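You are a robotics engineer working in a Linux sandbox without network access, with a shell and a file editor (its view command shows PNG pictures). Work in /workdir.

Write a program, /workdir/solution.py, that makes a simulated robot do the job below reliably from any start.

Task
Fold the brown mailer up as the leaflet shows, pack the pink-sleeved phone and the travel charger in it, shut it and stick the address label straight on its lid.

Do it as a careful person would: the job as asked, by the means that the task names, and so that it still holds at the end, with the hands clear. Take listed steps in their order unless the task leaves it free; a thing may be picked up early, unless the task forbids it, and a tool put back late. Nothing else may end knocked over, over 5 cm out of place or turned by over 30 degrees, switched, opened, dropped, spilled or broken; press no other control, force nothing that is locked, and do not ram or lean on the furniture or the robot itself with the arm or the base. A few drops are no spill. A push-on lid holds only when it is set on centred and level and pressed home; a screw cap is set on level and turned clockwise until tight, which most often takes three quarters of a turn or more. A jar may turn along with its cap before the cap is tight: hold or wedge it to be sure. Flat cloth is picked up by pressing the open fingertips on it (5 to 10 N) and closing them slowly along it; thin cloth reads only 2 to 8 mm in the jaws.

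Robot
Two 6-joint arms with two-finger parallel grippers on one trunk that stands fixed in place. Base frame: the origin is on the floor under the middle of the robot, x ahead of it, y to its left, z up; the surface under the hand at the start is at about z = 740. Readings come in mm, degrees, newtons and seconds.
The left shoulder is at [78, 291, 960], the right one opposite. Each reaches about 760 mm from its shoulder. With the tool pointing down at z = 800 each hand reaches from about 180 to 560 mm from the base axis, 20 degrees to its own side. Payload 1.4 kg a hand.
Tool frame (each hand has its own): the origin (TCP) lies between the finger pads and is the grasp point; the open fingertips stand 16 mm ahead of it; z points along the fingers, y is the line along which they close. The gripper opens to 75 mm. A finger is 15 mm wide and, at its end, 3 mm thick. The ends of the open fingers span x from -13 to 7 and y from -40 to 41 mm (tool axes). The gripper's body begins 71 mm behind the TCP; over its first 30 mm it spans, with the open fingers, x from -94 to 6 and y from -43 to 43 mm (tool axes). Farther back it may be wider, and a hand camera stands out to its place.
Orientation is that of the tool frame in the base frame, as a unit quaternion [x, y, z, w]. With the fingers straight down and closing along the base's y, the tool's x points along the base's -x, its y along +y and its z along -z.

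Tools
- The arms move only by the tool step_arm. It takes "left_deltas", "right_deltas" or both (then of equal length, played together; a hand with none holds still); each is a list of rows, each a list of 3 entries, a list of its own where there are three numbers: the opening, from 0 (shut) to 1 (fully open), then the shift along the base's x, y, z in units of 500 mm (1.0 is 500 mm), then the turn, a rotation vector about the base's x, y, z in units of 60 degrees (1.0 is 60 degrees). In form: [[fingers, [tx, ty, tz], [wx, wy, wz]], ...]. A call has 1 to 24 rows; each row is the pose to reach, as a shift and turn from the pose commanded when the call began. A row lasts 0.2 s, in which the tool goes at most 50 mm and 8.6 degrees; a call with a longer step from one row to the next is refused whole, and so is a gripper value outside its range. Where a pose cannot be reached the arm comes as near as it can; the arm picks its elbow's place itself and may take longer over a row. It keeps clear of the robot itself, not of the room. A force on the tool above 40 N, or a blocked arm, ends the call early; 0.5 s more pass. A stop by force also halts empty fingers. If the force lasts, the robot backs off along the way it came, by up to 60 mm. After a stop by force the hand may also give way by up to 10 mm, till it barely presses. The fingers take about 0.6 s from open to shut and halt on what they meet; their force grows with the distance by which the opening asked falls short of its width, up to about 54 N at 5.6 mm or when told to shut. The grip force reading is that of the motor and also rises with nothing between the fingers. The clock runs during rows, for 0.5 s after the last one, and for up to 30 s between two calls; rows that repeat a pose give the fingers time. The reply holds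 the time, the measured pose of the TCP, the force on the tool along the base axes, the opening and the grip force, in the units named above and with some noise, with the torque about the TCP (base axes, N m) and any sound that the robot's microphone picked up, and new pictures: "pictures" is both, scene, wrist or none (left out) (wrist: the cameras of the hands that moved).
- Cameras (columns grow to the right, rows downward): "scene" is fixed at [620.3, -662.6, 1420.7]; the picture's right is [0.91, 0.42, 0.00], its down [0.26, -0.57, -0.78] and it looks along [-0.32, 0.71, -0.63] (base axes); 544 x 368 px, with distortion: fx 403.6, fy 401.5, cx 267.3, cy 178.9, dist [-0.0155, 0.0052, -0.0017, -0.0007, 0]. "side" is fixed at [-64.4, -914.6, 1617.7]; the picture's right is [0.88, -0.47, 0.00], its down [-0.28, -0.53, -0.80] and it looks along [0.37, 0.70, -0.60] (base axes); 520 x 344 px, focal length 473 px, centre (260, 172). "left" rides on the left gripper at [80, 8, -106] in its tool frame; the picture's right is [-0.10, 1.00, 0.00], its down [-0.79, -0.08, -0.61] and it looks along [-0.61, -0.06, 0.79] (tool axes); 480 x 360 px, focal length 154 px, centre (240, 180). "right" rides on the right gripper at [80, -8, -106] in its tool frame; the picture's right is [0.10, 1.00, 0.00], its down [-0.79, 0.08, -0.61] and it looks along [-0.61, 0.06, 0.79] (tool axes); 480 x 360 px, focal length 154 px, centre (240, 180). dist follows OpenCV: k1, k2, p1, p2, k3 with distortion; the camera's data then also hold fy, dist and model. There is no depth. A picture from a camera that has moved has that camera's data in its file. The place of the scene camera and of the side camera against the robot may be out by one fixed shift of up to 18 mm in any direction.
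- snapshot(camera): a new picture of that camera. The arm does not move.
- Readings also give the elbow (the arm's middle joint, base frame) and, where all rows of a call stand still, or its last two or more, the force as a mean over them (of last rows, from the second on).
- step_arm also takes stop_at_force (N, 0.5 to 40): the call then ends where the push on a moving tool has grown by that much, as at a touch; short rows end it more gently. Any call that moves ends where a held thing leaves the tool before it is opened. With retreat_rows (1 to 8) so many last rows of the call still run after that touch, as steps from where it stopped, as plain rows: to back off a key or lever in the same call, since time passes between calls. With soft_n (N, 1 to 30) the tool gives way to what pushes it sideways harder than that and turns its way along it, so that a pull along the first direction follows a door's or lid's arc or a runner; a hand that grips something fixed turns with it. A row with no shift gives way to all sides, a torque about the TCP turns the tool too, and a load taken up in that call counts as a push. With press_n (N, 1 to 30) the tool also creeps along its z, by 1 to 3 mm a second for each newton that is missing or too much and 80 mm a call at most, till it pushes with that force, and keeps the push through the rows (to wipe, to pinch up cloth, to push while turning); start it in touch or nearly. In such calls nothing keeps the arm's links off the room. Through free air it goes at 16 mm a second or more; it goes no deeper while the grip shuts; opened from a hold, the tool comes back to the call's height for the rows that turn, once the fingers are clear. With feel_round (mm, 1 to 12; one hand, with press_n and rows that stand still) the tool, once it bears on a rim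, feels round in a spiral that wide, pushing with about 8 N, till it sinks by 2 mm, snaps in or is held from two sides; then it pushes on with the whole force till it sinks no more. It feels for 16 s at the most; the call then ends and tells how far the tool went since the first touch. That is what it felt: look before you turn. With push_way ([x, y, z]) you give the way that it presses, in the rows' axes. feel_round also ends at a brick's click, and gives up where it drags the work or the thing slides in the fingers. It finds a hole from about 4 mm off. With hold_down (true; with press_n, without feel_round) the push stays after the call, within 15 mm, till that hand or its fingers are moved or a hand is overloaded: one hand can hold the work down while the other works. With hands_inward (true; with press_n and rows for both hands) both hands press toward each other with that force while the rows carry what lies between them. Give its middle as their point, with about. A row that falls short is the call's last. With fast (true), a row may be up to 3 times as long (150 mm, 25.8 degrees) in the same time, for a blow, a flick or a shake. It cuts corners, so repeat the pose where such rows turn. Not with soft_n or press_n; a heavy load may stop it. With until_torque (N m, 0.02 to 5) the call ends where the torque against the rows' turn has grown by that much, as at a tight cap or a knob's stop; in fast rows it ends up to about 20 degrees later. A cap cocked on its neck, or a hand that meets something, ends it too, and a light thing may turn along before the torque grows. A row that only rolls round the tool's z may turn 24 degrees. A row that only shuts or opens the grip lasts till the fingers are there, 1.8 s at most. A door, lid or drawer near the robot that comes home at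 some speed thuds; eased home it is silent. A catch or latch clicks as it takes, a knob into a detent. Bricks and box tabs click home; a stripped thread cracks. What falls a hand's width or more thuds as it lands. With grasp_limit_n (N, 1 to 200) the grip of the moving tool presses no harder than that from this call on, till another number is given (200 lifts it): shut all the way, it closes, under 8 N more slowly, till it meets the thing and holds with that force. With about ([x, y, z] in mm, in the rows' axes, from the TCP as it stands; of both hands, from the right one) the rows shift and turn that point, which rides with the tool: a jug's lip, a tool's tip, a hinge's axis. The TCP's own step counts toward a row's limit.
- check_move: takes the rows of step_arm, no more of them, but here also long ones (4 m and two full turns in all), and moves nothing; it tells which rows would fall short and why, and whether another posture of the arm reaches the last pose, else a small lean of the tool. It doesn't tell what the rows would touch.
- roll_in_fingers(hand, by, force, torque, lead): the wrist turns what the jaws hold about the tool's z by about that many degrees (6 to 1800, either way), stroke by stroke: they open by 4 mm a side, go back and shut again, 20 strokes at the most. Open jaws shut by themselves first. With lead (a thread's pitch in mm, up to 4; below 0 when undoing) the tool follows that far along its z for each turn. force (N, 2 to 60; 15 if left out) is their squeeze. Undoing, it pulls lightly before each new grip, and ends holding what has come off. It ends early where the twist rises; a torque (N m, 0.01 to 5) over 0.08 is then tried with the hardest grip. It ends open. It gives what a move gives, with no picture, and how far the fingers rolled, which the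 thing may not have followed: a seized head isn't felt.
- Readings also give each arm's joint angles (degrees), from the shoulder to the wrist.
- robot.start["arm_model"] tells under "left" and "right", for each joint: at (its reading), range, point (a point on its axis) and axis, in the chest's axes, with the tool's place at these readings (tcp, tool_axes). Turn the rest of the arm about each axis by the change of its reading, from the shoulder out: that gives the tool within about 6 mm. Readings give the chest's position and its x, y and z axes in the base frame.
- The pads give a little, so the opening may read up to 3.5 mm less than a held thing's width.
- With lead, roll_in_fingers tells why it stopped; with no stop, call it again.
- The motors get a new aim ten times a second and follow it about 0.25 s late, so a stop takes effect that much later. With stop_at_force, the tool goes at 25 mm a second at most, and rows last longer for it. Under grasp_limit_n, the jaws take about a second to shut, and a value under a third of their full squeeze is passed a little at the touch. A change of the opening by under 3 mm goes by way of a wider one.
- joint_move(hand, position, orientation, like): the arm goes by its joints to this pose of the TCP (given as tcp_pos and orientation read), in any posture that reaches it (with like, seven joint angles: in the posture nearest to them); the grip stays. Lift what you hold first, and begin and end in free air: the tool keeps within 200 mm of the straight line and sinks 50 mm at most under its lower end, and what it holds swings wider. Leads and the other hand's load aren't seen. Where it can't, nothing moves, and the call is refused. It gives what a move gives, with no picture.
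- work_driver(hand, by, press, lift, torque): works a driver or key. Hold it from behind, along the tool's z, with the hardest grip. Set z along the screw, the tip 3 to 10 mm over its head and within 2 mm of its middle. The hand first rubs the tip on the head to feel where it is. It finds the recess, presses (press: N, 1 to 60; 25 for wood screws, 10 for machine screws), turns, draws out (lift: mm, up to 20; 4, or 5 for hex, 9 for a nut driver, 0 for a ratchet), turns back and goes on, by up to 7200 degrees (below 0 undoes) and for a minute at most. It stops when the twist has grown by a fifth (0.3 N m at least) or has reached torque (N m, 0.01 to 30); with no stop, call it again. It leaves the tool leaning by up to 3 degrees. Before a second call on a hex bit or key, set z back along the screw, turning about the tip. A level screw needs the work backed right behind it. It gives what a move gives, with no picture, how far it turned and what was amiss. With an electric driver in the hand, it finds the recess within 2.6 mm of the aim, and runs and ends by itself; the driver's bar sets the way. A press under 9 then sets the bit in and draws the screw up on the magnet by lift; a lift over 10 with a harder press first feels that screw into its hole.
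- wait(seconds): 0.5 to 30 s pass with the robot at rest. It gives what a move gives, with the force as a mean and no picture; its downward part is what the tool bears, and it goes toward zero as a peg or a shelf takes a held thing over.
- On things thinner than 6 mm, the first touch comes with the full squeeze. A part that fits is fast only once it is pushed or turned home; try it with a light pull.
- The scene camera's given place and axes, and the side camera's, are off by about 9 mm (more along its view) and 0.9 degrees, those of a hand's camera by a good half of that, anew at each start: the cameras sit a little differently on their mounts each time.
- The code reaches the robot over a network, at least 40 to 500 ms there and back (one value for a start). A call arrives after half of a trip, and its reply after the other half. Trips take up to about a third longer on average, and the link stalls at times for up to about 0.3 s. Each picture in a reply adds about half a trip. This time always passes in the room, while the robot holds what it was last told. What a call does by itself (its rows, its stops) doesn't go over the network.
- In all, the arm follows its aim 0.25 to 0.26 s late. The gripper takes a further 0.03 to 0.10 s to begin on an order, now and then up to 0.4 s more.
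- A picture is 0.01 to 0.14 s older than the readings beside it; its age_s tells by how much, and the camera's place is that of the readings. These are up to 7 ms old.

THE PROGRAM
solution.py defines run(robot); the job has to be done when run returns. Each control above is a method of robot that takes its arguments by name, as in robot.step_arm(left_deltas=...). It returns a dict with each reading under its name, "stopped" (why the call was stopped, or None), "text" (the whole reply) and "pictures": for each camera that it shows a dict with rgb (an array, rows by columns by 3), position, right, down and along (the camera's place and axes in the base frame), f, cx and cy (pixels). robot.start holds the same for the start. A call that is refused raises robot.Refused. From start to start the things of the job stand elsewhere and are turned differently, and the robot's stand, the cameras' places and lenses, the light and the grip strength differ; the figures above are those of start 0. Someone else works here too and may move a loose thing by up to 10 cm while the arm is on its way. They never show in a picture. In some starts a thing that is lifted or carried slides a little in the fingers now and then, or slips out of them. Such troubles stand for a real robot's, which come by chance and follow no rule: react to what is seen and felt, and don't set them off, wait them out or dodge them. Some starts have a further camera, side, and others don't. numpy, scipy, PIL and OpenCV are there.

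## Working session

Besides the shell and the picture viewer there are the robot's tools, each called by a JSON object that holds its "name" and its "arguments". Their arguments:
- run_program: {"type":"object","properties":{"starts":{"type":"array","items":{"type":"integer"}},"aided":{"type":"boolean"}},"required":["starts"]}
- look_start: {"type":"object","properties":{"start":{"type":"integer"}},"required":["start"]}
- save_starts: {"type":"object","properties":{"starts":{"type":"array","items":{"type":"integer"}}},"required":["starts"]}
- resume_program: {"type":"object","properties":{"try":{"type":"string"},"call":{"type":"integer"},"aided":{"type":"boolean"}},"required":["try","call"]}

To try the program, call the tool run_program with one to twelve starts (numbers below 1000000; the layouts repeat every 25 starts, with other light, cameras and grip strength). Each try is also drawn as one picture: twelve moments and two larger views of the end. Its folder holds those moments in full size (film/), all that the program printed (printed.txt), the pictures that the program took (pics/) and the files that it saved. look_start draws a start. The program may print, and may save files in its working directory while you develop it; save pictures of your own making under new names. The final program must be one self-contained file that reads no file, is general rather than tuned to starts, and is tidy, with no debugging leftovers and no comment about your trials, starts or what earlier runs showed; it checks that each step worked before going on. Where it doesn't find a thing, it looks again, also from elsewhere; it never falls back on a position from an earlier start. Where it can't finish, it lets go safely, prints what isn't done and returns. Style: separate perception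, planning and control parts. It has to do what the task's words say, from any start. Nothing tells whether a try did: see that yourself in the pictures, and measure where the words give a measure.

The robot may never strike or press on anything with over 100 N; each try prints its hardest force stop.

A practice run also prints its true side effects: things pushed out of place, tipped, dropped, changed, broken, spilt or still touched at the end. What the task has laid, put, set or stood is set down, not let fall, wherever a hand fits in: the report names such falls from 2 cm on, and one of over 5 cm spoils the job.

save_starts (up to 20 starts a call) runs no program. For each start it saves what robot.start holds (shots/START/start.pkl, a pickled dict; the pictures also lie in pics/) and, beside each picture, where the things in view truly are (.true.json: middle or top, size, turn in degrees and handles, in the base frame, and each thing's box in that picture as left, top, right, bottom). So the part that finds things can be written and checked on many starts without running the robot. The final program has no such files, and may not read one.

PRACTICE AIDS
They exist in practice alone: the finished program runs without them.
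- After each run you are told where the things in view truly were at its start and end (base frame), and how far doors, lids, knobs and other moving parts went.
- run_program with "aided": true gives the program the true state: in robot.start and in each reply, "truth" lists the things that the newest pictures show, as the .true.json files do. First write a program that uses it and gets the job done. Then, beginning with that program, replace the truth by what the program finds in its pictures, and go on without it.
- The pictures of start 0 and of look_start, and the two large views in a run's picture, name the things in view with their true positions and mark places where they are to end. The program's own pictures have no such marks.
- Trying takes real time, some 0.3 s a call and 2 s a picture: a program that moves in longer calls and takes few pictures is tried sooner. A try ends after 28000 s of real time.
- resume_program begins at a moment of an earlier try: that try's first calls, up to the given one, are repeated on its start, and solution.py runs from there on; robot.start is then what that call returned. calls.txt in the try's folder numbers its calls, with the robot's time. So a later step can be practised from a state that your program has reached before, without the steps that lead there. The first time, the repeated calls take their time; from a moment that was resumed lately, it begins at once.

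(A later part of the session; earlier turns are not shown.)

```bash
cd /workdir && sed -n 262,296p src/55_moves.py; cat src/60_job.py
```

```text
    def clamp(self, side, wall, force=8.0):
        """Hold the front wall, or the back wall with the lid above it, upright and press the mailer down."""
        name = SIDE_HAND[side]
        grip, lean, gap = ((Swing("front", -72, WALL - 11, wall), 38, 34) if wall == "front"
                           else (Swing("tuck", 68, TUCK - 14, wall), 52, OPEN))

        def stop(fold, rise, gap, step, push=0.0):
            return raised(self.at(side, *grip.point(fold, 0, -CARD / 2), 90, lean, 0, gap=gap, step=step,
                                  push=(0, 0, -push)), rise)

        fold = self.mailer.folds[wall]
        self.travel(side, backed(stop(fold, 10, gap, FAST), 40), stop(fold, 0, gap, BRISK))
        self.rig.move({name: [stop(89, 0, 12, SLOW)] + [stop(89, 0, 0, SLOW)] * 2})
        self.rig.move({name: stop(89, 0, 0, SLOW, force)})
        tell(self, 'clamped', name)

    def let_go(self, side, gap=50, rise=0.0):
        hand = self.rig[SIDE_HAND[side]]
        here = Stop(hand.pose, None, BRISK)
        self.rig.move({hand.name: [here] + [here._replace(gap=gap)] * 3 + [raised(here, rise) if rise else backed(here, 40)]})

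    def roll_side(self, side):
        """Raise a side flap and roll its inner panel over the ears, till the wall stands between the fingers."""
        name, pitch, roll, x = SIDE_HAND[side], 28, 30, 25
        folds = [self.mailer.folds[crease, side] for crease in SIDE_CREASES]
        edge, turns = Swing(("inner", 1), x, INNER + 2.5, ("outer", 1)), (0, pitch, roll)

        def under(fold, push=0.0, step=10, depth=None, clear=0.0):
            gap, depth = np.interp(fold, (25, 80), (0, OPEN)), depth or np.interp(fold, (20, 80), (20, 24))
            return self.at(side, *edge.behind(fold, turns, depth, clear), *turns, gap=gap, finger=-gap / 2, step=step,
                           push=edge.force(fold, push * np.interp(fold, (20, 70), (0.8, 0)), push))

        def over(total, push, inward=0.0):
            spot = inner_spot(x, np.interp(total, (90, 120), (38, 45)), side_folds(total))


# ============================================================================ the job

def angles(crease, *values):
    return [{crease: angle} for angle in values]


class Job(Moves):
    """The steps of the job. Each acts, looks whether it worked, and tries again if not."""

    def attempt(self, name, step):
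        """Run a step; after trouble, leave the hands clear and say what went wrong."""
        try:
            step(self)
            return True
        except Trouble as trouble:
            print(f"could not {name}: {trouble}")
            self.back_off()
            if self.table:
                with suppress(Trouble):
                    self.inspect()
            return False

    @contextmanager
    def trying(self):
        """Guards a move that may be tried again: after trouble the hands are drawn clear."""
        try:
            yield
        except Trouble as trouble:
            print(f"trying again: {trouble}")
            self.back_off()

    def achieve(self, station, act, choices, done, tries=4):
        """Bring the mailer to a station and act on it till the pictures show that it is done."""
        for _ in range(tries):
            if done(self.mailer.folds):
                break
            self.bring(station)
            with self.trying():
                act()
            self.inspect(*choices)
        if not done(self.mailer.folds):
            raise Trouble(f"the card did not stay folded in {tries} tries")

    def bring(self, station):
        """Slide the mailer to a station: in a cage while it is flat, later by its front wall."""
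        goal = np.array(stations(self.table, self.feeder)[station], float)
        for attempt in range(9):
            place, flat = self.mailer.place, self.mailer.folds["front"] < 60
            leniency = 1 + 0.15 * attempt
            if np.linalg.norm(goal[:2] - place[:2]) < 10 * leniency and abs(wrap(goal[2] - place[2])) < 3.5 * leniency:
                return
            with self.trying():
                if flat:
                    self.slide(goal)
                else:
                    self.carry(-1 if goal[1] + place[1] > 150 else 1, goal)
            self.inspect()
        raise Trouble("the mailer does not follow the hands")

    def slide(self, goal):
        """Move the flat blank toward a place, if possible without a hand over the feeder."""
        for feeder in (self.feeder, None):
            slide = Slide(self.table, self.mailer.place, goal, feeder)
            cage, places = slide.first_stroke()
            print('   slide', cage, len(places), len(slide.places), places[-1:]) #dev
            if len(places) > 1:
                self.make_room(slide)
                return self.shove(cage, places)
        raise Trouble("the hands reach no two opposite corners of the blank")

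    def make_room(self, slide):
        """Put the phone and the charger aside if they lie where the blank is going to be."""
        places = stations(self.table, self.feeder)

        def needed(margin):
            return (slide.swept(margin) | footprint(Mailer(places["sides"]).outlines(), margin + 18)
                    | footprint(Mailer(places["back"]).outlines() + Mailer(places["ears"]).outlines(), margin + 4))

        for kind in (PHONE, CHARGER):
            if np.any(needed(10) & (paint([self.things[kind].outline()]) > 0)):
                self.put_aside(kind, needed(24))

    def put_aside(self, kind, taken):
        other = self.things[CHARGER if kind is PHONE else PHONE]
        places = parking_places(self.table, taken | footprint([other.outline()], 16), self.things[kind])
        if not self.transfer(kind, [Thing(kind, np.add(place, (0, 0, end))) for place in places[:4] for end in (0, 180)], LEANS, 50):
            raise Trouble(f"the left hand does not reach the {kind.name}")

    def transfer(self, kind, goals, leans, height):
        """Move the phone or the charger to the first of these places that the left hand can take it to."""
        for _ in range(6):
            thing = self.things[kind]
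            options = ((grasp, goal) for grasp in grasps(kind, leans) if self.can_grasp(thing, grasp)
                       for goal in goals if self.can_grasp(goal, grasp))
            grasp, goal = next(options, (None, None))
            if grasp is None:
                return False
            try:
                self.park(1)
                self.travel(-1, Stop(shift(0, 0, 70 + 2 * min(thing.foot, 10)) @ thing.pose @ grasp, OPEN))
                if self.look_again(kind):
                    self.pick(self.things[kind], grasp)
                    self.put(goal, grasp, height)
                    self.things[kind] = goal
                    self.look_again(kind)
                    return True
            except Trouble as trouble:
                print(f"trying again: {trouble}")
                if isinstance(trouble, OutOfReach):
                    self.barred.append(self.rig["left"].goal)
                self.recover(kind, grasp)
                if self.packed(kind):
                    return True
        raise Trouble(f"the {kind.name} could not be moved")

    def can_grasp(self, thing, grasp):
        pose = thing.pose @ grasp
        barred = any(np.linalg.norm(difference(pose, other) * (1, 1, 0, 2, 2, 2)) < 16 for other in self.barred)
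        return not barred and self.leeway(-1, [shift(0, 0, z) @ pose for z in (0, 70)]) > 5

    def look_again(self, kind):
        """Find a thing anew from where the hand for it is; tells whether it lies about where it was thought to."""
        view, thing = self.rig.look("right" if kind is LABEL else "left"), self.things[kind]
        fit = Fit([view], thing, (8, 8, 6), reaches=(10, 6, 3, 3))
        print('   again', kind.name, fit.model.place - thing.place, fit.inliers, round(fit.share, 2), round(fit.found, 2)) #dev
        if fit.inliers > 40 and fit.share > (0.6 if self.packed(kind) else 0.8) and shows(view, fit.model):
            self.things[kind] = fit.model
            return True
        self.locate(kind, [view])
        return False

    def locate(self, kind, views=()):
        """Find a thing on the table, or else in the open mailer."""
        try:
            self.search(kind, views)
        except Trouble:
            if kind is LABEL or self.mailer.folds["outer", 1] < 80:
                raise
            self.inspect()
            self.travel(-1, self.at(-1, 0, 0, CARRY_HEIGHT, 90, 5, gap=OPEN))
            view = self.rig.look("left")
            fit = find_thing(view, kind, self.foot_in_mailer(kind))
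            if not fit:
                raise
            self.things[kind] = fit.model

    def recover(self, kind, grasp):
        """After trouble with the phone or the charger: put it back if it is still held, and look for it."""
        if abs(self.rig["left"].gap - kind.size[1]) < 4:
            with suppress(Trouble):
                self.put(self.things[kind], grasp, CARRY_HEIGHT)
        self.back_off()
        self.locate(kind)

    def fold_front(self):
        self.achieve("front", lambda: self.raise_front(1),
                     [angles("front", 0, 15, 26, 40, 55, 70, 85), angles(("front_ear", 1), -28, -14, 0, 20, 35)],
                     lambda folds: folds["front"] > 68)

    def fold_back(self):
        self.achieve("back", lambda: self.raise_back(1),
                     [angles("back", 0, 12, 24, 40, 52, 66, 76, 85), angles(("back_ear", 1), -7, 20, 35)],
                     lambda folds: folds["back"] > 74)

    def fold_ears(self):
        for wall, side in (("front", -1), ("front", 1), ("back", 1), ("back", -1)):
            ear = (wall + "_ear", side)
            self.achieve("ears", lambda: self.fold_ear(side, wall), [angles(ear, *range(-25, 96, 15))],
                         lambda folds: folds[ear] > 68)

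    def fold_sides(self):
        for side in (-1, 1):
            creases = [(name, side) for name in SIDE_CREASES]
            states = [dict(zip(creases, folds)) for folds in ((0, 0, 0), (20, 0, 0), (45, 0, 0), (50, 45, 10), (52, 48, 38),
                                                              (52, 46, 64), (15, 48, 64), (90, 90, 90))]

            def roll():
                self.roll_side(side)
                self.lock_side(side)

            self.achieve("sides", roll, [states], lambda folds: folds["outer", side] > 80)
            if self.rig.heard.count("click") < 2:
                self.press_home(side)

    def packed(self, kind):
        """Whether a thing lies in the mailer and leaves room for the wings and the tuck flap."""
        corners = apply(inv(self.mailer.pose), self.things[kind].outline())
        return bool(np.all(np.abs(corners[:, :2]) < (WING_U - 5, HALF_V - 7)))

    def foot_in_mailer(self, kind):
        return CARD + PHONE.size[2] * (kind is CHARGER and self.packed(PHONE))

    def pack(self):
        """Lay the phone in the middle of the mailer and the charger on it."""
        for kind in (PHONE, CHARGER):
            for _ in range(4):
                if self.packed(kind):
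                    break
                self.bring("packing")
                place = (*apply(self.mailer.pose, (0, -1, 0))[:2], self.mailer.place[2])
                goals = [Thing(kind, np.add(place, (0, 0, end)), self.foot_in_mailer(kind)) for end in (0, 180)]
                if not self.transfer(kind, goals, LEANS[:1], CARRY_HEIGHT):
                    self.put_aside(kind, footprint(self.mailer.outlines(), 40))
                self.inspect()
                print('   packed', kind.name, apply(inv(self.mailer.pose), self.things[kind].pose[:3, 3]), wrap(self.things[kind].place[2] - self.mailer.place[2], 180)) #dev
            if not self.packed(kind):
                raise Trouble(f"the {kind.name} does not lie in the mailer")

    def fold_wings(self):
        for side in (1, -1):
            self.achieve("lid", lambda: self.fold_wing(side), [angles(("wing", side), 0, 25, 50, 70, 92)],
                         lambda folds: folds["wing", side] > 75)

    def shut(self):
        def close():
            self.crank_tuck(1)
            self.shut_lid(-1)

        states = [{"back": back, "lid": lid, "tuck": tuck} for back, lid, tuck in
                  ((85, 0, 0), (85, 0, 38), (88, 22, 50), (89, 35, 55), (90, 51, 47), (90, 70, 90), (90, 90, 90))]
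        self.achieve("lid", close, [states], lambda folds: folds["lid"] > 82)

    def take_label(self):
        """Draw the label off the feeder; returns the turns of the hand that holds it."""
        def reach(turns):
            return self.leeway(1, [label.pose @ label_stance(v, z, 50, *turns) for v, z in ((-58, 40), (-41, -9), (0, 85))])

        for _ in range(4):
            label = self.search(LABEL)
            turns = next((turns for turns in LABEL_TURNS if reach(turns) > 7), max(LABEL_TURNS, key=reach))
            print('   label turns', turns, reach(turns)) #dev
            for _ in range(3):
                if turns[1] < 0 and self.mailer.place[2] < -68:
                    self.swing_box(np.array([404.0, 20, -62]))
                    self.inspect()
            self.travel(1, Stop(label.pose @ label_stance(-58, 40, 50, *turns), 50))
            if self.look_again(LABEL):
                self.peel_label(self.things[LABEL], turns)
                if not shows(self.rig.look("right"), self.things[LABEL]):
                    return turns
        raise Trouble("the label does not come off the feeder")

    def label_on_lid(self):
        """The label's place in the mailer's frame (u, v and its turn), or None if it is not on the lid."""
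        views = self.inspect()
        label = Thing(LABEL, (*apply(self.mailer.pose, (LABEL_U, 0, 0))[:2], self.mailer.place[2]), LID_TOP - 2)
        fit = Fit(views, label, (12, 12, 8), reaches=(12, 7, 4, 3))
        place = (*apply(inv(self.mailer.pose), fit.model.pose[:3, 3])[:2], wrap(fit.model.place[2] - self.mailer.place[2]))
        print('   label on lid', np.array(place), fit.inliers, fit.share) #dev
        return place if fit.inliers > 40 else None

    def place_label(self):
        for _ in range(2):
            with self.trying():
                self.lay_label(self.take_label()[1:])
            if self.label_on_lid():
                return
        raise Trouble("the label is not on the lid")

    def press_label(self):
        place = self.label_on_lid()
        if place:
            self.wipe_label(*place[:2])
            place = self.label_on_lid()
        if not place or abs(place[2]) > 10:
            raise Trouble("the label does not sit straight on the lid")

    STEPS = [("find the things", Bench.survey), ("fold up the front wall", fold_front), ("fold up the back wall", fold_back),
             ("fold in the ears", fold_ears), ("fold the side walls", fold_sides), ("pack the phone and the charger", pack),
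             ("fold the lid's wings", fold_wings), ("shut the lid", shut), ("lay the label on the lid", place_label),
             ("press the label down", press_label)]


def run(robot):
    job = Job(robot)
    for number, (name, step) in enumerate(Job.STEPS):
        if not any(job.attempt(name, step) for _ in range(2)):
            print("Not done: " + "; ".join(name for name, _ in Job.STEPS[number:]) + ".")
            return
    print("The mailer is folded, packed, shut and labelled.")
```

```bash
cd /workdir && cat src/30_arm.py; cat src/x36.py; cat src/dev.py
```

```text
# ============================================================================ arm control

JOINTS = [0, 1, 3, 4, 5, 6]                                     # the third reading is a fixed joint
COMPLIANCE = np.array([0.72, 0.72, 0.72, 5.4, 5.4, 5.4])        # motor control, degrees per N m
FLEX = np.array([0.05, 0.05, 0.05, 0.75, 0.75, 0.75])           # beyond the motor, degrees per N m
SAG = np.array([0.0, 0.13, 0.05, 0.9, 0.85, 0.0])               # the same under the gripper's own weight
FRICTION = np.array([0.18, 0.45, 0.42, 0.28, 0.3, 0.3])         # degrees by which a joint trails
TIP = shift(4.5, 0, 17.5)                                       # between the fingertips, in the tool frame
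OPEN = 75.0
FAST, BRISK, SLOW = 40.0, 15.0, 5.0                             # mm per row

Stop = namedtuple("Stop", "pose gap step push", defaults=(None, FAST, (0, 0, 0)))
Stop.__doc__ = "A fingertip pose to reach, the opening, the pace, and the force (N) to exert there."


class Trouble(Exception):
    """A step did not go as planned."""


class OutOfReach(Trouble):
    """A hand could not get to a pose."""


def raised(stop, height):
    return stop._replace(pose=shift(0, 0, height) @ stop.pose)


def backed(stop, distance):
    """The stop moved back along the fingers."""
    return stop._replace(pose=stop.pose @ shift(0, 0, -distance))


def blend(a, b, share):
    pose = turn(share * turn_of(b @ inv(a))) @ a
    pose[:3, 3] = a[:3, 3] + share * (b[:3, 3] - a[:3, 3])
    return pose


def difference(a, b):
    """Shift and turn that lead from pose b to pose a."""
    return np.concatenate([a[:3, 3] - b[:3, 3], turn_of(a @ inv(b))])


class Arm:
    """Kinematics of one arm, both as its motors read them and as calibrated."""

    SLACK = np.array([3.0] * 6 + [20, 20, 6, 0.4, 1.2, 1.5] + [5, 5, 6, 0.5, 0.4, 0.4])

    def __init__(self, hand, start):
        model = start["arm_model"][hand]
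        chest = shift(*start["chest position"])
        chest[:3, :3] = Rotation.from_matrix(np.transpose(start["chest axes"])).as_matrix()
        self.hand = hand
        self.zero = np.array(model["at"])[JOINTS]
        self.limits = np.array(model["range"])[JOINTS].T
        self.points = apply(chest, np.array(model["point"])[JOINTS])
        self.axes = unit(np.array(model["axis"])[JOINTS]) @ chest[:3, :3].T
        self.tool = shift(*model["tcp"])
        self.tool[:3, :3] = Rotation.from_matrix(np.transpose(model["tool_axes"])).as_matrix()
        self.tool = chest @ self.tool
        self.set_errors(np.zeros(18))

    def set_errors(self, errors):
        """Joint offsets, the error of the arm's foot and that of the camera's mount."""
        self.errors = errors
        self.foot = nudge(errors[6:12], self.points[0])
        self.mount = nudge(errors[12:], np.zeros(3))

    def chain(self, q):
        """Tool pose as read, with each joint's place and axis."""
        pose, points, axes = np.eye(4), np.empty((6, 3)), np.empty((6, 3))
        for k in range(6):
            points[k], axes[k] = pose[:3, :3] @ self.points[k] + pose[:3, 3], pose[:3, :3] @ self.axes[k]
            step = turn(self.axes[k] * (q[k] - self.zero[k]))
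            step[:3, 3] = self.points[k] - step[:3, :3] @ self.points[k]
            pose = pose @ step
        return pose @ self.tool, points, axes

    def levers(self, q):
        """Joint torques (N m) per newton on the fingertip, one row for each joint."""
        pose, points, axes = self.chain(q)
        return np.cross(axes, (pose @ TIP)[:3, 3] - points) / 1000

    def tip(self, q, load=0.0):
        """True fingertip pose at these motor angles, with `load` as outer torques on the joints."""
        pose, points, axes = self.chain(q)
        weight = np.cross(axes, apply(pose, (0, 0, -80)) - points)[:, 2] * -0.008
        return self.foot @ self.chain(q + self.errors[:6] + SAG * weight + FLEX * load)[0] @ TIP

    def camera(self, q, read, load=0.0):
        """True pose of the hand's camera, given its pose as read."""
        return self.tip(q, load) @ inv(self.chain(q)[0] @ TIP) @ read @ self.mount

    def solve(self, goal, q, forward=None):
        """Motor angles near q that give this fingertip pose, and how far they miss it."""
        forward = forward or self.tip
        for _ in range(25):
            miss = difference(goal, forward(q))
            if np.abs(miss).max() < 0.05:
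                break
            pose, points, axes = self.chain(q)
            slope = np.vstack([np.radians(np.cross(axes, (pose @ TIP)[:3, 3] - points)).T, axes.T])
            change = np.linalg.solve(slope.T @ slope + 0.002 * np.eye(6), slope.T @ miss)
            q = np.clip(q + change * min(1, 30 / np.abs(change).max()), *self.limits)
        return q, np.abs(miss).max()

    def reach(self, goal, q):
        """Like solve, but with the wrist free to turn the other way round."""
        seeds = [q] + [np.r_[q[:3], 30, 90, roll] for roll in (-90, 0, 90)]
        for seed in seeds:
            found, miss = self.solve(goal, seed)
            if miss < 1:
                break
        return found, miss

    def calibrate(self, sightings, fingertips):
        """Fit the errors to camera poses found in pictures and to the fingertips seen in them.

        A sighting is (motor angles, camera pose as read, view with the pose found, its covariance).
        """
        q, read, view, _ = sightings[0]
        nominal = inv(self.chain(q)[0]) @ read
        floor = np.diag([0.6 ** 2] * 3 + [0.2 ** 2] * 3)
        weights = [np.linalg.cholesky(np.linalg.inv(cover + floor)).T for *_, cover in sightings]

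        def misses(errors):
            self.set_errors(errors)
            out = []
            for (q, read, view, _), weight in zip(sightings, weights):
                change = view.pose @ inv(self.camera(q, read))
                out.append(weight @ np.concatenate([apply(change, view.pivot) - view.pivot, turn_of(change)]))
            return np.array(out)

        def residuals(errors):
            seen = misses(errors).ravel()
            tips = (view.project(SEEN_FINGERTIPS, nominal @ self.mount) - fingertips) / 0.5
            return np.concatenate([seen, tips.ravel(), errors / self.SLACK])

        errors = self.errors
        for loss in ("soft_l1", "cauchy"):
            errors = least_squares(residuals, errors, loss=loss, f_scale=2.0, x_scale=self.SLACK, ftol=1e-4).x
        return np.sqrt(np.mean(misses(errors) ** 2, axis=1))


class Hand:
    """What one arm was told and what it reads."""

    def __init__(self, name, start):
        self.name, self.arm = name, Arm(name, start)
        self.read(start)
        self.opening = self.gap
        self.forget_aim()

    def read(self, reply):
        pose = shift(*reply[f"{self.name}_tcp_pos"])
        pose[:3, :3] = Rotation.from_quat(reply[f"{self.name}_orientation"]).as_matrix()
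        q = np.array(reply[f"{self.name}_joint angles"])[JOINTS]
        self.q = self.arm.solve(pose @ TIP, q, lambda a: self.arm.chain(a)[0] @ TIP)[0]
        self.gap = reply[f"{self.name}_finger_gap"]

    def forget_aim(self):
        """Take the motors' aim to be where they stand, which is only roughly so."""
        self.aim, self.plan, self.lead, self.trim = self.q.copy(), self.q.copy(), np.zeros(6), np.zeros(6)
        self.goal, self.push, self.astray = self.arm.tip(self.q), np.zeros(3), True

    @property
    def load(self):
        """Outer torques on the joints."""
        return (self.q - self.aim + FRICTION * self.lead + self.trim) / COMPLIANCE

    @property
    def pose(self):
        return self.arm.tip(self.q, self.load)

    @property
    def place(self):
        return self.pose[:3, 3]

    @property
    def lag(self):
        return np.linalg.norm(self.place - self.goal[:3, 3])

    @property
    def force(self):
        """Force that the fingertip exerts, from how far the joints trail their aim."""
        weight = COMPLIANCE / FRICTION
        return -np.linalg.lstsq(self.arm.levers(self.q) * weight[:, None], self.load * weight, rcond=None)[0]

    def rows(self, stops):
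        """Aims and openings, row by row, that lead through these stops."""
        rows, goal, push, plan, lead, opening = [], self.goal, self.push, self.plan, self.lead, self.opening
        if any(stop.step >= FAST for stop in stops):
            self.trim = np.zeros(6)
        for stop in stops:
            way = difference(stop.pose, goal)
            travel = np.linalg.norm(way[:3]) + 4 * np.linalg.norm(stop.push - push)
            count = int(max(1, np.ceil(travel / stop.step), np.ceil(np.linalg.norm(way[3:]) / 7)))
            for share in np.arange(1, count + 1) / count:
                force = push + share * (stop.push - push)
                torque = self.arm.levers(plan) @ force
                q, miss = self.arm.solve(blend(goal, stop.pose, share), plan, lambda a: self.arm.tip(a, -torque))
                if miss > 3:
                    raise Trouble(f"the {self.name} hand cannot reach {np.round(stop.pose[:3, 3])}")
                lead, plan = np.clip(lead + (q - plan) / 0.1, -1, 1), q
                aim = np.clip(q + FRICTION * lead + self.trim + COMPLIANCE * torque, *self.arm.limits)
                gap = opening if stop.gap is None else opening + share * (stop.gap - opening)
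                strain = np.linalg.norm(difference(self.arm.chain(aim)[0], self.arm.chain(q)[0])[:3])
                straining = strain > 75 and np.linalg.norm(stop.push) > np.linalg.norm(push)
                rows += self.bridge(rows[-1][0] if rows else self.aim, aim, gap, SLOW if straining else 48)
            goal, push, opening = stop.pose, np.array(stop.push, float), rows[-1][1]
        return rows, (goal, push, plan, lead)

    def bridge(self, last, aim, gap, stride):
        """Rows that lead from one aim to the next in steps that the robot accepts."""
        leap = difference(self.arm.chain(aim)[0], self.arm.chain(last)[0])
        parts = int(max(np.linalg.norm(leap[:3]) / stride, np.linalg.norm(leap[3:]) / 8.3)) + 1
        return [(last + (aim - last) * (k + 1) / parts, gap) for k in range(parts)]

    def resume(self, rows):
        """Rows that take up these again after a halt, which put the motors' aim where they stand."""
        self.aim, self.astray = self.q.copy(), True
        return self.bridge(self.aim, *rows[0], SLOW) + rows[1:]

    def deltas(self, rows):
        start = self.arm.chain(self.aim)[0]
        ways = [difference(self.arm.chain(aim)[0], start) for aim, _ in rows]
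        return [[float(np.clip(gap / OPEN, 0, 1)), (way[:3] / 500).tolist(), (way[3:] / 60).tolist()]
                for way, (_, gap) in zip(ways, rows)]


class Rig:
    """Both hands and the cameras."""

    def __init__(self, robot):
        self.robot = robot
        self.hands = {name: Hand(name, robot.start) for name in HANDS}
        self.heard = ""

    def __getitem__(self, name):
        return self.hands[name]

    def _take(self, reply):
        for hand in self.hands.values():
            hand.read(reply)
        self.heard += reply["text"]
        return reply

    def move(self, paths, carrying=False):
        """Lead each hand named in `paths` through its stop or list of stops."""
        plans = {name: self[name].rows([s] if isinstance(s, Stop) else s) for name, s in paths.items()}
        tracks = {name: rows for name, (rows, _) in plans.items()}
        while tracks:
            tracks = self._play(tracks, carrying)
        for name, (_, end) in plans.items():
            hand = self[name]
            hand.goal, hand.push, hand.plan, hand.lead = end

    def _play(self, tracks, carrying):
        """Run as many rows as one call takes and return the rest.

        Both arms halt when something leaves the fingers. That is trouble only while carrying.
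        """
        count = min(24, max(map(len, tracks.values())))
        part = {name: (rows + rows[-1:] * count)[:count] for name, rows in tracks.items()}
        try:
            reply = self._take(self.robot.step_arm(**{f"{name}_deltas": self[name].deltas(rows) for name, rows in part.items()}))
        except self.robot.Refused as refusal:
            raise Trouble(f"a move was refused: {refusal}") from refusal
        for name, rows in part.items():
            self[name].aim, self[name].opening = rows[-1]
        lost = re.search(r"row (\d+).*held thing left", reply["text"])
        if lost and not carrying:
            rest = {name: rows[int(lost.group(1)):] or rows[-1:] for name, rows in tracks.items()}
            return {name: hand.resume(rest.get(name, [(hand.aim, hand.opening)])) for name, hand in self.hands.items()}
        if reply["stopped"] or "short" in reply["text"] or "reach" in reply["text"]:
            for name in HANDS if reply["stopped"] else part:
                self[name].forget_aim()
            raise Trouble(reply["stopped"]) if reply["stopped"] else OutOfReach("a hand fell short of its goal")
        return {name: rows[count:] for name, rows in tracks.items() if rows[count:]}

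    def anchor(self, name):
        """In free air: give the motors an aim that is known exactly."""
        hand = self[name]
        pose = hand.arm.chain(hand.q)[0]
        with suppress(self.robot.Refused):
            reply = self.robot.joint_move(hand=name, position=pose[:3, 3].tolist(),
                                          orientation=Rotation.from_matrix(pose[:3, :3]).as_quat().tolist())
            hand.forget_aim()
            hand.astray = False
            self._take(reply)

    def settle(self, *names, within=1.2):
        """In free air: make up for what the joints' friction left undone."""
        for _ in range(3):
            off = [self[name] for name in names if self[name].lag > within]
            for hand in off:
                short = hand.plan - hand.q
                onward = (hand.aim - hand.q) * np.sign(short) > 0.6 * FRICTION
                needed = np.abs(short) > 0.06
                hand.trim = np.where(needed, np.where(onward, hand.trim + short, 0), hand.trim)
                hand.lead = np.where(needed & ~onward, np.sign(short), hand.lead)
            if off:
                self.move({hand.name: Stop(hand.goal, step=SLOW) for hand in off})

    def look(self, name):
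        """A new picture of one camera, or None if the robot has no such camera."""
        try:
            picture = self.robot.snapshot(camera=name)["pictures"][name]
        except self.robot.Refused:
            return None
        view = View(name, picture)
        if name in HANDS:
            hand = self[name]
            view.read, view.q = view.pose, hand.q
            view.pose = hand.arm.camera(hand.q, view.read, hand.load)
            view.pivot, view.slack = hand.place, np.array([1.2] * 3 + [0.3] * 3)
        return view
def experiment(job,r):
    done=[];seed=int(r.start['left_tcp_pos'][0])
    def lock(self,side):
        name=SIDE_HAND[side]
        def pinch(gap, z, step=SLOW): return self.at(side, EAR_U, -18, z, 0, 19, -1, gap=gap, step=step)
        def tab():
            o,p,q=[r.truth.get(f'brown mailer {name} {n}',{}).get('now',0) for n in ('outer wall','wall top','inner wall')]
            return 98.2+58.1*cosd(o)+6.8*cosd(o+p)+59*cosd(o+p+q),1.5+58.1*sind(o)+6.8*sind(o+p)+59*sind(o+p+q)
        self.rig.heard='';out=[]
        def note(t): out.append('%s:%.1f/%.2f/%.2f/z%.0f'%(t,self.rig[name].gap,*tab(),self.rig[name].place[2]-TABLE_Z))
        self.rig.move({name: [pinch(14, 24, 8)] + [pinch(4, 24)] * 2})
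        if not done and seed%3==0:
            done.append(1);print('SPOILT');self.let_go(side,60,70)
        else:
            self.rig.move({name: [pinch(14, 24)]*2+[pinch(14, 10)]});note('w')
            tight=[(4,g) for g in (7.5,8.1,8.7,9.3,9.9,10.5)];wide=[(14,g) for g in (10.5,9.9,9.3,8.7,8.1,7.5)]
            for a,g in (tight+wide if (side+seed)%4<2 else wide+tight)*2:
                self.rig.move({name: [pinch(a, 10)]*3+[pinch(g,10)]*4});note('%d>%.1f'%(a,g))
                if tab()[1]<2.3: break
            self.rig.move({name: [pinch(22, 10)] * 3});note('open')
            print('LOCK',name,' '.join(out),self.rig.heard.count('click'))
            self.let_go(side, 26, 70)
        self.mailer.folds.update({(c,side):90 for c in SIDE_CREASES});self.park(side);self.lift_off(-side)
    Moves.lock_side=lock
    steps(job,0,4)


import pickle, base64, zlib, time
np.set_printoptions(precision=1,suppress=True,linewidth=200)
QUIET=()
import builtins,sys as _sys
def print(*a,**k):
    if 'DRY' in globals(): return builtins.print(*a)
    with open('log.txt','a') as f: builtins.print(*a,file=f)
    if str(a[0]).startswith(('trying','Traceback','calls','could not','done')): builtins.print(' '.join(map(str,a))[-330:])
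class Spy:
    def __init__(s,robot):
        s.r=robot;s.start=robot.start;s.Refused=robot.Refused;s.log=[];s.truth={};s.n=N0;s.tag='';s.rig=None;s.shown={};s.all=False;s.note('start',{},robot.start)
    def note(s,f,k,o):
        for t in (o.get('truth') or []): s.truth[t['name']]=t;t['n']=s.n
        s.log.append(dict(f=f,n=s.n,tag=s.tag,o=o))
    def __getattr__(s,f):
        def call(**k):
            s.n+=1;o=getattr(s.r,f)(**k);s.note(f,k,o)
            extra=[l for l in o['text'].split('\n') if l and not l.startswith(('stops so','t:','left_','right_','chest','left joints','right joints','truth','picture'))]
            if extra and f!='snapshot': print('  #%d'%s.n,f,' / '.join(extra)[:220])
            return o
        return call
    def box(s):
        b=s.truth['brown mailer'];return [*b['centre'][:2],b['yaw']]
    def angles(s):
        sh=lambda n:''.join(w[0] for w in n.split()[2:]) if n!='brown mailer lid' else 'lid'
        b=s.truth.get('brown mailer',{})
        w='%.0f,%.0f,%.0f %.0f t%s '%(*b['centre'],b['yaw'],b.get('tilt'));old=s.shown.get('box');s.shown['box']=w
        return (w if w!=old else '')+' '.join('%s=%.0f'%(sh(n),t['now']) for n,t in s.truth.items() if 'now' in t and t.get('n')==s.n and (s.all and abs(t['now'])>2 or abs(t['now']-s.shown.get(n,0))>1.5) and not s.shown.update({n:t['now']}))
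def checkpoint(job,name):
    r=job.rig.robot;job.rig.robot=None;job.rig.heard=''
    def plain(x):
        if isinstance(x,Kind): return ('@K',x.name)
        if isinstance(x,dict): return {plain(k):plain(v) for k,v in x.items()}
        if isinstance(x,Table): return ('@','Table',dict(x.__dict__,room=np.minimum(x.room,255).astype(np.uint8)))
        if type(x).__module__==Rig.__module__ and hasattr(x,'__dict__') and not isinstance(x,tuple): return ('@',type(x).__name__,plain(x.__dict__))
        return x
    pickle.dump(dict(n=r.n,job=plain(job),truth=r.truth),open(f'cp_{name}.pkl','wb'));job.rig.robot=r
    print('CP',name,r.n)
def restore(spy,state=None):
    def build(x):
        if isinstance(x,dict): return {build(k):build(v) for k,v in x.items()}
        if isinstance(x,tuple) and len(x)==2 and isinstance(x[0],str) and x[0]=='@K': return globals()[x[1].upper()]
        if isinstance(x,tuple) and len(x)==3 and isinstance(x[0],str) and x[0]=='@':
            o=object.__new__(globals()[x[1]]);o.__dict__.update(build(x[2]));return o
        return x
    d=pickle.loads(state or zlib.decompress(base64.b64decode(STATE)));job=build(d['job']);job.rig.robot=spy;spy.truth=d['truth']
    for h in job.rig.hands.values(): h.astray=True
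    if getattr(job,'table',None): job.table.room=job.table.room.astype(np.float32)
    if not hasattr(job,'feeder'): t=spy.truth['label feeder'];job.feeder=on_table(*t['centre'][:2],t['yaw']);job.things={};job.table=None
    return job
def tell(job,tag,*names,pic=None):
    r=job.rig.robot;r.tag=tag
    if QUIET and tag not in QUIET: return
    r.all=bool(pic)
    if pic: [r.snapshot(camera=c) for c in pic.split()]
    B=inv(job.mailer.pose);s=tag
    for h in names:
        H=job.rig[h];s+=f' {h[0]}{apply(B,H.place)} e{B[:3,:3]@(H.place-H.goal[:3,3])} F{B[:3,:3]@H.force} g{H.gap:.0f}'
    x=''
    for sd in ('left','right'):
        o,p,q=[r.truth.get(f'brown mailer {sd} {n}',{}).get('now',0) for n in ('outer wall','wall top','inner wall')]
        if o+p+q>230 and names and names[0]==sd and tag in ('squeezed','eased','open','p5','p18'): x+=' TAB u%.2f z%.2f'%(98.2+58.1*cosd(o)+6.8*cosd(o+p)+59*cosd(o+p+q),1.5+58.1*sind(o)+6.8*sind(o+p)+59*sind(o+p+q))
    print(' '.join(s.replace('[ ','[').split()),'|',r.angles()+x)
    r.log[-1]['tips']={h:(job.rig[h].pose,job.rig[h].gap) for h in HANDS}
NAMES={'front':'front wall','back':'back wall','lid':'lid','tuck':'tuck flap'}
for sd,w in SIDE_HAND.items(): NAMES.update({('front_ear',sd):w+' front ear',('back_ear',sd):w+' back ear',('wing',sd):w+' lid wing',('outer',sd):w+' outer wall',('top',sd):w+' wall top',('inner',sd):w+' inner wall'})
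def tell_fit(job,fit):
    r=job.rig.robot;m=fit.model;s='FIT#%d %s in%d sh%.2f fo%.2f '%(r.n,m.place,fit.inliers,fit.share,fit.found);r.log[-1]['fit']=(m.place.copy(),dict(m.folds),job.mailer.place.copy(),dict(job.mailer.folds))
    if r.truth: s+='d%s '%(m.place-r.box())
    for k,a in m.folds.items():
        t=r.truth.get('brown mailer '+NAMES[k],{}).get('now',a)
        if abs(a-t)>4 or abs(a-job.mailer.folds[k])>7: s+='%s=%.0f(%.0f) '%(''.join(w[0] for w in NAMES[k].split()),a,t)
    print(' '.join(s.split()))
def steps(job,first,last=99):
    for k,(name,step) in enumerate(Job.STEPS):
        if first<=k<=last: print('==',name,'t=%.0f'%(time.time()-T0));ok=any(job.attempt(name,step) for _ in range(2));assert ok;checkpoint(job,str(k))
T0=time.time()
def cheat(job):
    job.mailer.place[:]=job.rig.robot.box()
def sync(job,*hands):
    if 'DRY' in globals(): return
    for h in hands or HANDS: job.rig.anchor(h)
    job.rig.robot.snapshot(camera='scene');cheat(job)
def run(robot):
    global STATE,N0
    if STATES: q=np.r_[np.array(robot.start['left_joint angles'])[JOINTS],np.array(robot.start['right_joint angles'])[JOINTS]];STATE,N0,_=min(STATES,key=lambda s:np.abs(q-s[2]).sum())
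    spy=Spy(robot);t=time.time()
    try: experiment(restore(spy) if STATE else Job(spy),spy)
    except Exception:
        import traceback;e=_sys.exc_info();print('Traceback',*[f'{f.name}:{f.lineno}' for f in traceback.extract_tb(e[2])],repr(e[1]))
    pickle.dump(spy.log,open('log.pkl','wb'));print('calls',spy.n,'real %.0f'%(time.time()-t))
```

```bash
cd /workdir && sed -n '/fold up the back wall/,$p' runs/078_start8/log.txt | cut -c1-260 | head -70
```

```text
== fold up the back wall t=323
pinch r[43.9 -58.2 48. ] e[-1.1 -0.1 0.4] F[0. 0.1 -0.2] g2 | 417,31,743 -79 t0 fw=89 rfe=-28 lfe=-28
carried r[45.3 -57.8 47.7] e[0.3 0.3 0.2] F[0. -0.3 0.1] g2 | 397,30,742 -100 t0 
FIT#139 [ 386.5 28. -100.4] in492 sh0.96 fo0.69 d[-10.5 -2. -0.4]
edge r[125.2 75.8 2.8] e[0.7 -4.5 0.2] F[-7.4 0.7 -2.6] g45 | 397,30,741 -100 t0 
lifted r[119. 76.6 29.1] e[3.1 -3.6 -4.1] F[-6.5 0.2 -1.7] g45 | 397,31,741 -100 t0 rbe=30
in r[111.9 77.5 38. ] e[-0.6 1. 1.9] F[-1.4 0. 0.2] g25 | rbe=47
pinch r[119.6 78.1 31.6] e[0.4 1.6 1. ] F[-0.2 -0.2 -0.2] g2 | rbe=50
crank r[120.4 38.8 30.9] e[1.2 -2.5 -2.5] F[0.6 -0.4 1.1] g2 | bw=60
  #155 step_arm stopped in row 17 (right hand): the force on the tool passed its limit at 40 N (the readings are from after the stop); the commanded pose is now the measured one
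trying again: stopped in row 17 (right hand): the force on the tool passed its limit at 40 N (the readings are from after the stop); the commanded pose is now the measured one
FIT#167 [ 390.6 30. -100.6] in258 sh0.71 fo0.36 d[-10.4 -0. -0.6] fw=90(84) bw=0(19) lfe=-24(-28) rbe=0(10)
edge r[126.8 80.3 3.1] e[2.2 0.1 0.5] F[-7.6 0.2 -3. ] g45 | fw=84 bw=7 rbe=0
lifted r[106.8 79.4 32. ] e[-9.1 -0.8 -1.2] F[-4.7 -0.1 -1.2] g44 | 397,31,741 -99 t0 rbe=50
in r[108. 75.9 40. ] e[-4.6 -0.6 3.8] F[-0.1 -0.3 -0.2] g24 | bw=14
pinch r[118.4 80.5 30.8] e[-0.8 4. 0.2] F[0.4 0.1 1.7] g3 | 397,31,741 -100 t0 bw=11 rbe=48
crank r[119.1 42.8 36.5] e[-0.1 1.5 3.2] F[-0.3 -0.1 0. ] g2 | bw=66
  #183 step_arm stopped in row 17 (right hand): the force on the tool passed its limit at 40 N (the readings are from after the stop); the commanded pose is now the measured one
trying again: stopped in row 17 (right hand): the force on the tool passed its limit at 40 N (the readings are from after the stop); the commanded pose is now the measured one
FIT#195 [ 392.3 31. -101. ] in219 sh0.62 fo0.30 d[-8.7 1. -1. ] fw=90(84) bw=0(20) lfe=-23(-28) rbe=0(12)
   found mailer left [ 410.1   20.8 -100.1] 120
FIT#201 [ 391.5 30.8 -100.4] in256 sh0.66 fo0.36 d[-9.5 0.8 -0.4] fw=92(84) bw=0(20) lfe=-22(-28) rbe=0(12)
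   found mailer left [ 409.7   21.6 -100.1] 120
FIT#207 [ 391.8 30.8 -100.4] in261 sh0.67 fo0.36 d[-9.2 0.8 -0.4] fw=92(84) bw=0(20) lfe=-22(-28) rbe=0(12)
   found mailer left [ 409.4   21.6 -100.1] 120
could not fold up the back wall: the mailer does not look as it should
FIT#222 [ 395.8 30.8 -102.7] in134 sh0.52 fo0.18 d[-5.2 0.8 -2.7] fw=90(84) lfe=-23(-28) rbe=0(12)
   found mailer left [ 409.4   21.3 -100.1] 120
FIT#228 [ 394.5 30.7 -101.8] in136 sh0.63 fo0.19 d[-6.5 0.7 -1.8] fw=89(84) lfe=-21(-28) rbe=0(12)
   found mailer left [ 409.7   21.3 -100. ] 122
FIT#234 [ 395.3 30.6 -102.5] in147 sh0.56 fo0.20 d[-5.7 0.6 -2.5] fw=91(84) lfe=-23(-28) rbe=0(12)
   found mailer left [ 409.6   21.1 -100. ] 122
pinch r[46.9 -58.8 45.5] e[1.9 -0.7 -2.1] F[0.1 -0.3 1. ] g2 | 416,26,759 -100 t18 fw=72 bw=22 rbe=12
carried r[46.7 -57.6 46.4] e[1.7 0.5 -1.1] F[-0. -0.3 0.6] g2 | 395,34,760 -100 t19 
FIT#245 [ 396. 33.4 -104.9] in99 sh0.51 fo0.14 d[-0. -0.6 -4.9] fw=88(72) lfe=-23(-28) rbe=0(12)
   found mailer left [ 405.7   24.2 -100.8] 111
FIT#251 [ 408.8 28.7 -100.9] in125 sh0.73 fo0.17 d[12.8 -5.3 -0.9] fw=90(72) lfe=-23(-28) rbe=0(12)
pinch r[47.8 -58.4 44.9] e[2.8 -0.3 -2.7] F[0.3 -0.4 1.3] g0 | 
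carried r[45.1 -57.8 47.9] e[0.1 0.3 0.3] F[-0. -0. -0.2] g0 | 392,35,753 -100 t11 
FIT#258 [ 375.4 33.3 -101.9] in396 sh0.87 fo0.55 d[-10.6 -2.7 -0.9] fw=81(71) rbe=0(12)
pinch r[45.3 -61.4 47.5] e[0.3 -3.3 -0. ] F[-0.1 0.5 -0.2] g2 | 378,39,743 -101 t1 fw=90
carried r[47.2 -61.1 47.3] e[2.2 -3. -0.2] F[-0.3 0.5 -0.3] g2 | 391,33,743 -100 t1 bw=24
FIT#265 [ 410. 26.6 -100.5] in146 sh0.74 fo0.20 d[13. -5.4 -0.5] fw=71(86) bw=20(24) rbe=0(12)
pinch r[45.5 -61. 48.7] e[0.5 -2.9 1.1] F[-0.2 0.4 -0.7] g3 | 409,30,766 -101 t24 fw=69
carried r[45.2 -53.9 48.8] e[0.2 4.2 1.2] F[-0.2 -0.8 -0.3] g3 | 396,30,766 -101 t24 
FIT#273 [ 409.4 23.9 -101.4] in145 sh0.76 fo0.20 d[16.4 -7.1 -0.4] bw=20(25) rbe=0(12)
pinch r[44.3 -58.8 48.3] e[-0.7 -0.7 0.8] F[-0.1 0.2 -0.4] g0 | 387,33,743 -102 t1 fw=70
carried r[45.8 -58.4 47.7] e[0.8 -0.3 0.1] F[-0.2 0. -0.2] g0 | 
FIT#280 [ 376.3 30.9 -102.2] in430 sh0.91 fo0.58 d[-10.7 -2.1 -0.2] rbe=0(12)
  #283 step_arm stopped in row 16 (right hand): the force on the tool passed its limit at 40 N (the readings are from after the stop); the commanded pose is now the measured one
trying again: stopped in row 16 (right hand): the force on the tool passed its limit at 40 N (the readings are from after the stop); the commanded pose is now the measured one
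FIT#295 [ 404.6 26.3 -101.7] in158 sh0.63 fo0.22 d[13.6 -5.7 -0.7] fw=70(77) bw=0(24) rbe=0(12)
   found mailer left [ 403.7   28.9 -101.9] 116
FIT#301 [ 404.8 25.6 -101.7] in155 sh0.64 fo0.21 d[13.8 -6.4 -0.7] fw=69(77) bw=0(24) rbe=0(12)
   found mailer left [ 404.3   29.5 -101.8] 116
FIT#307 [ 404.7 25.3 -101.7] in154 sh0.63 fo0.21 d[13.7 -6.7 -0.7] fw=69(77) bw=0(24) rbe=0(12)
   found mailer left [ 403.9   29.  -101.9] 118
could not fold up the back wall: the mailer does not look as it should
FIT#322 [ 405.5 26.2 -101.8] in143 sh0.75 fo0.20 d[14.5 -5.8 -0.8] fw=69(77) rbe=0(12)
Traceback run:2388 experiment:2419 steps:2376 AssertionError()
calls 322 real 770
```

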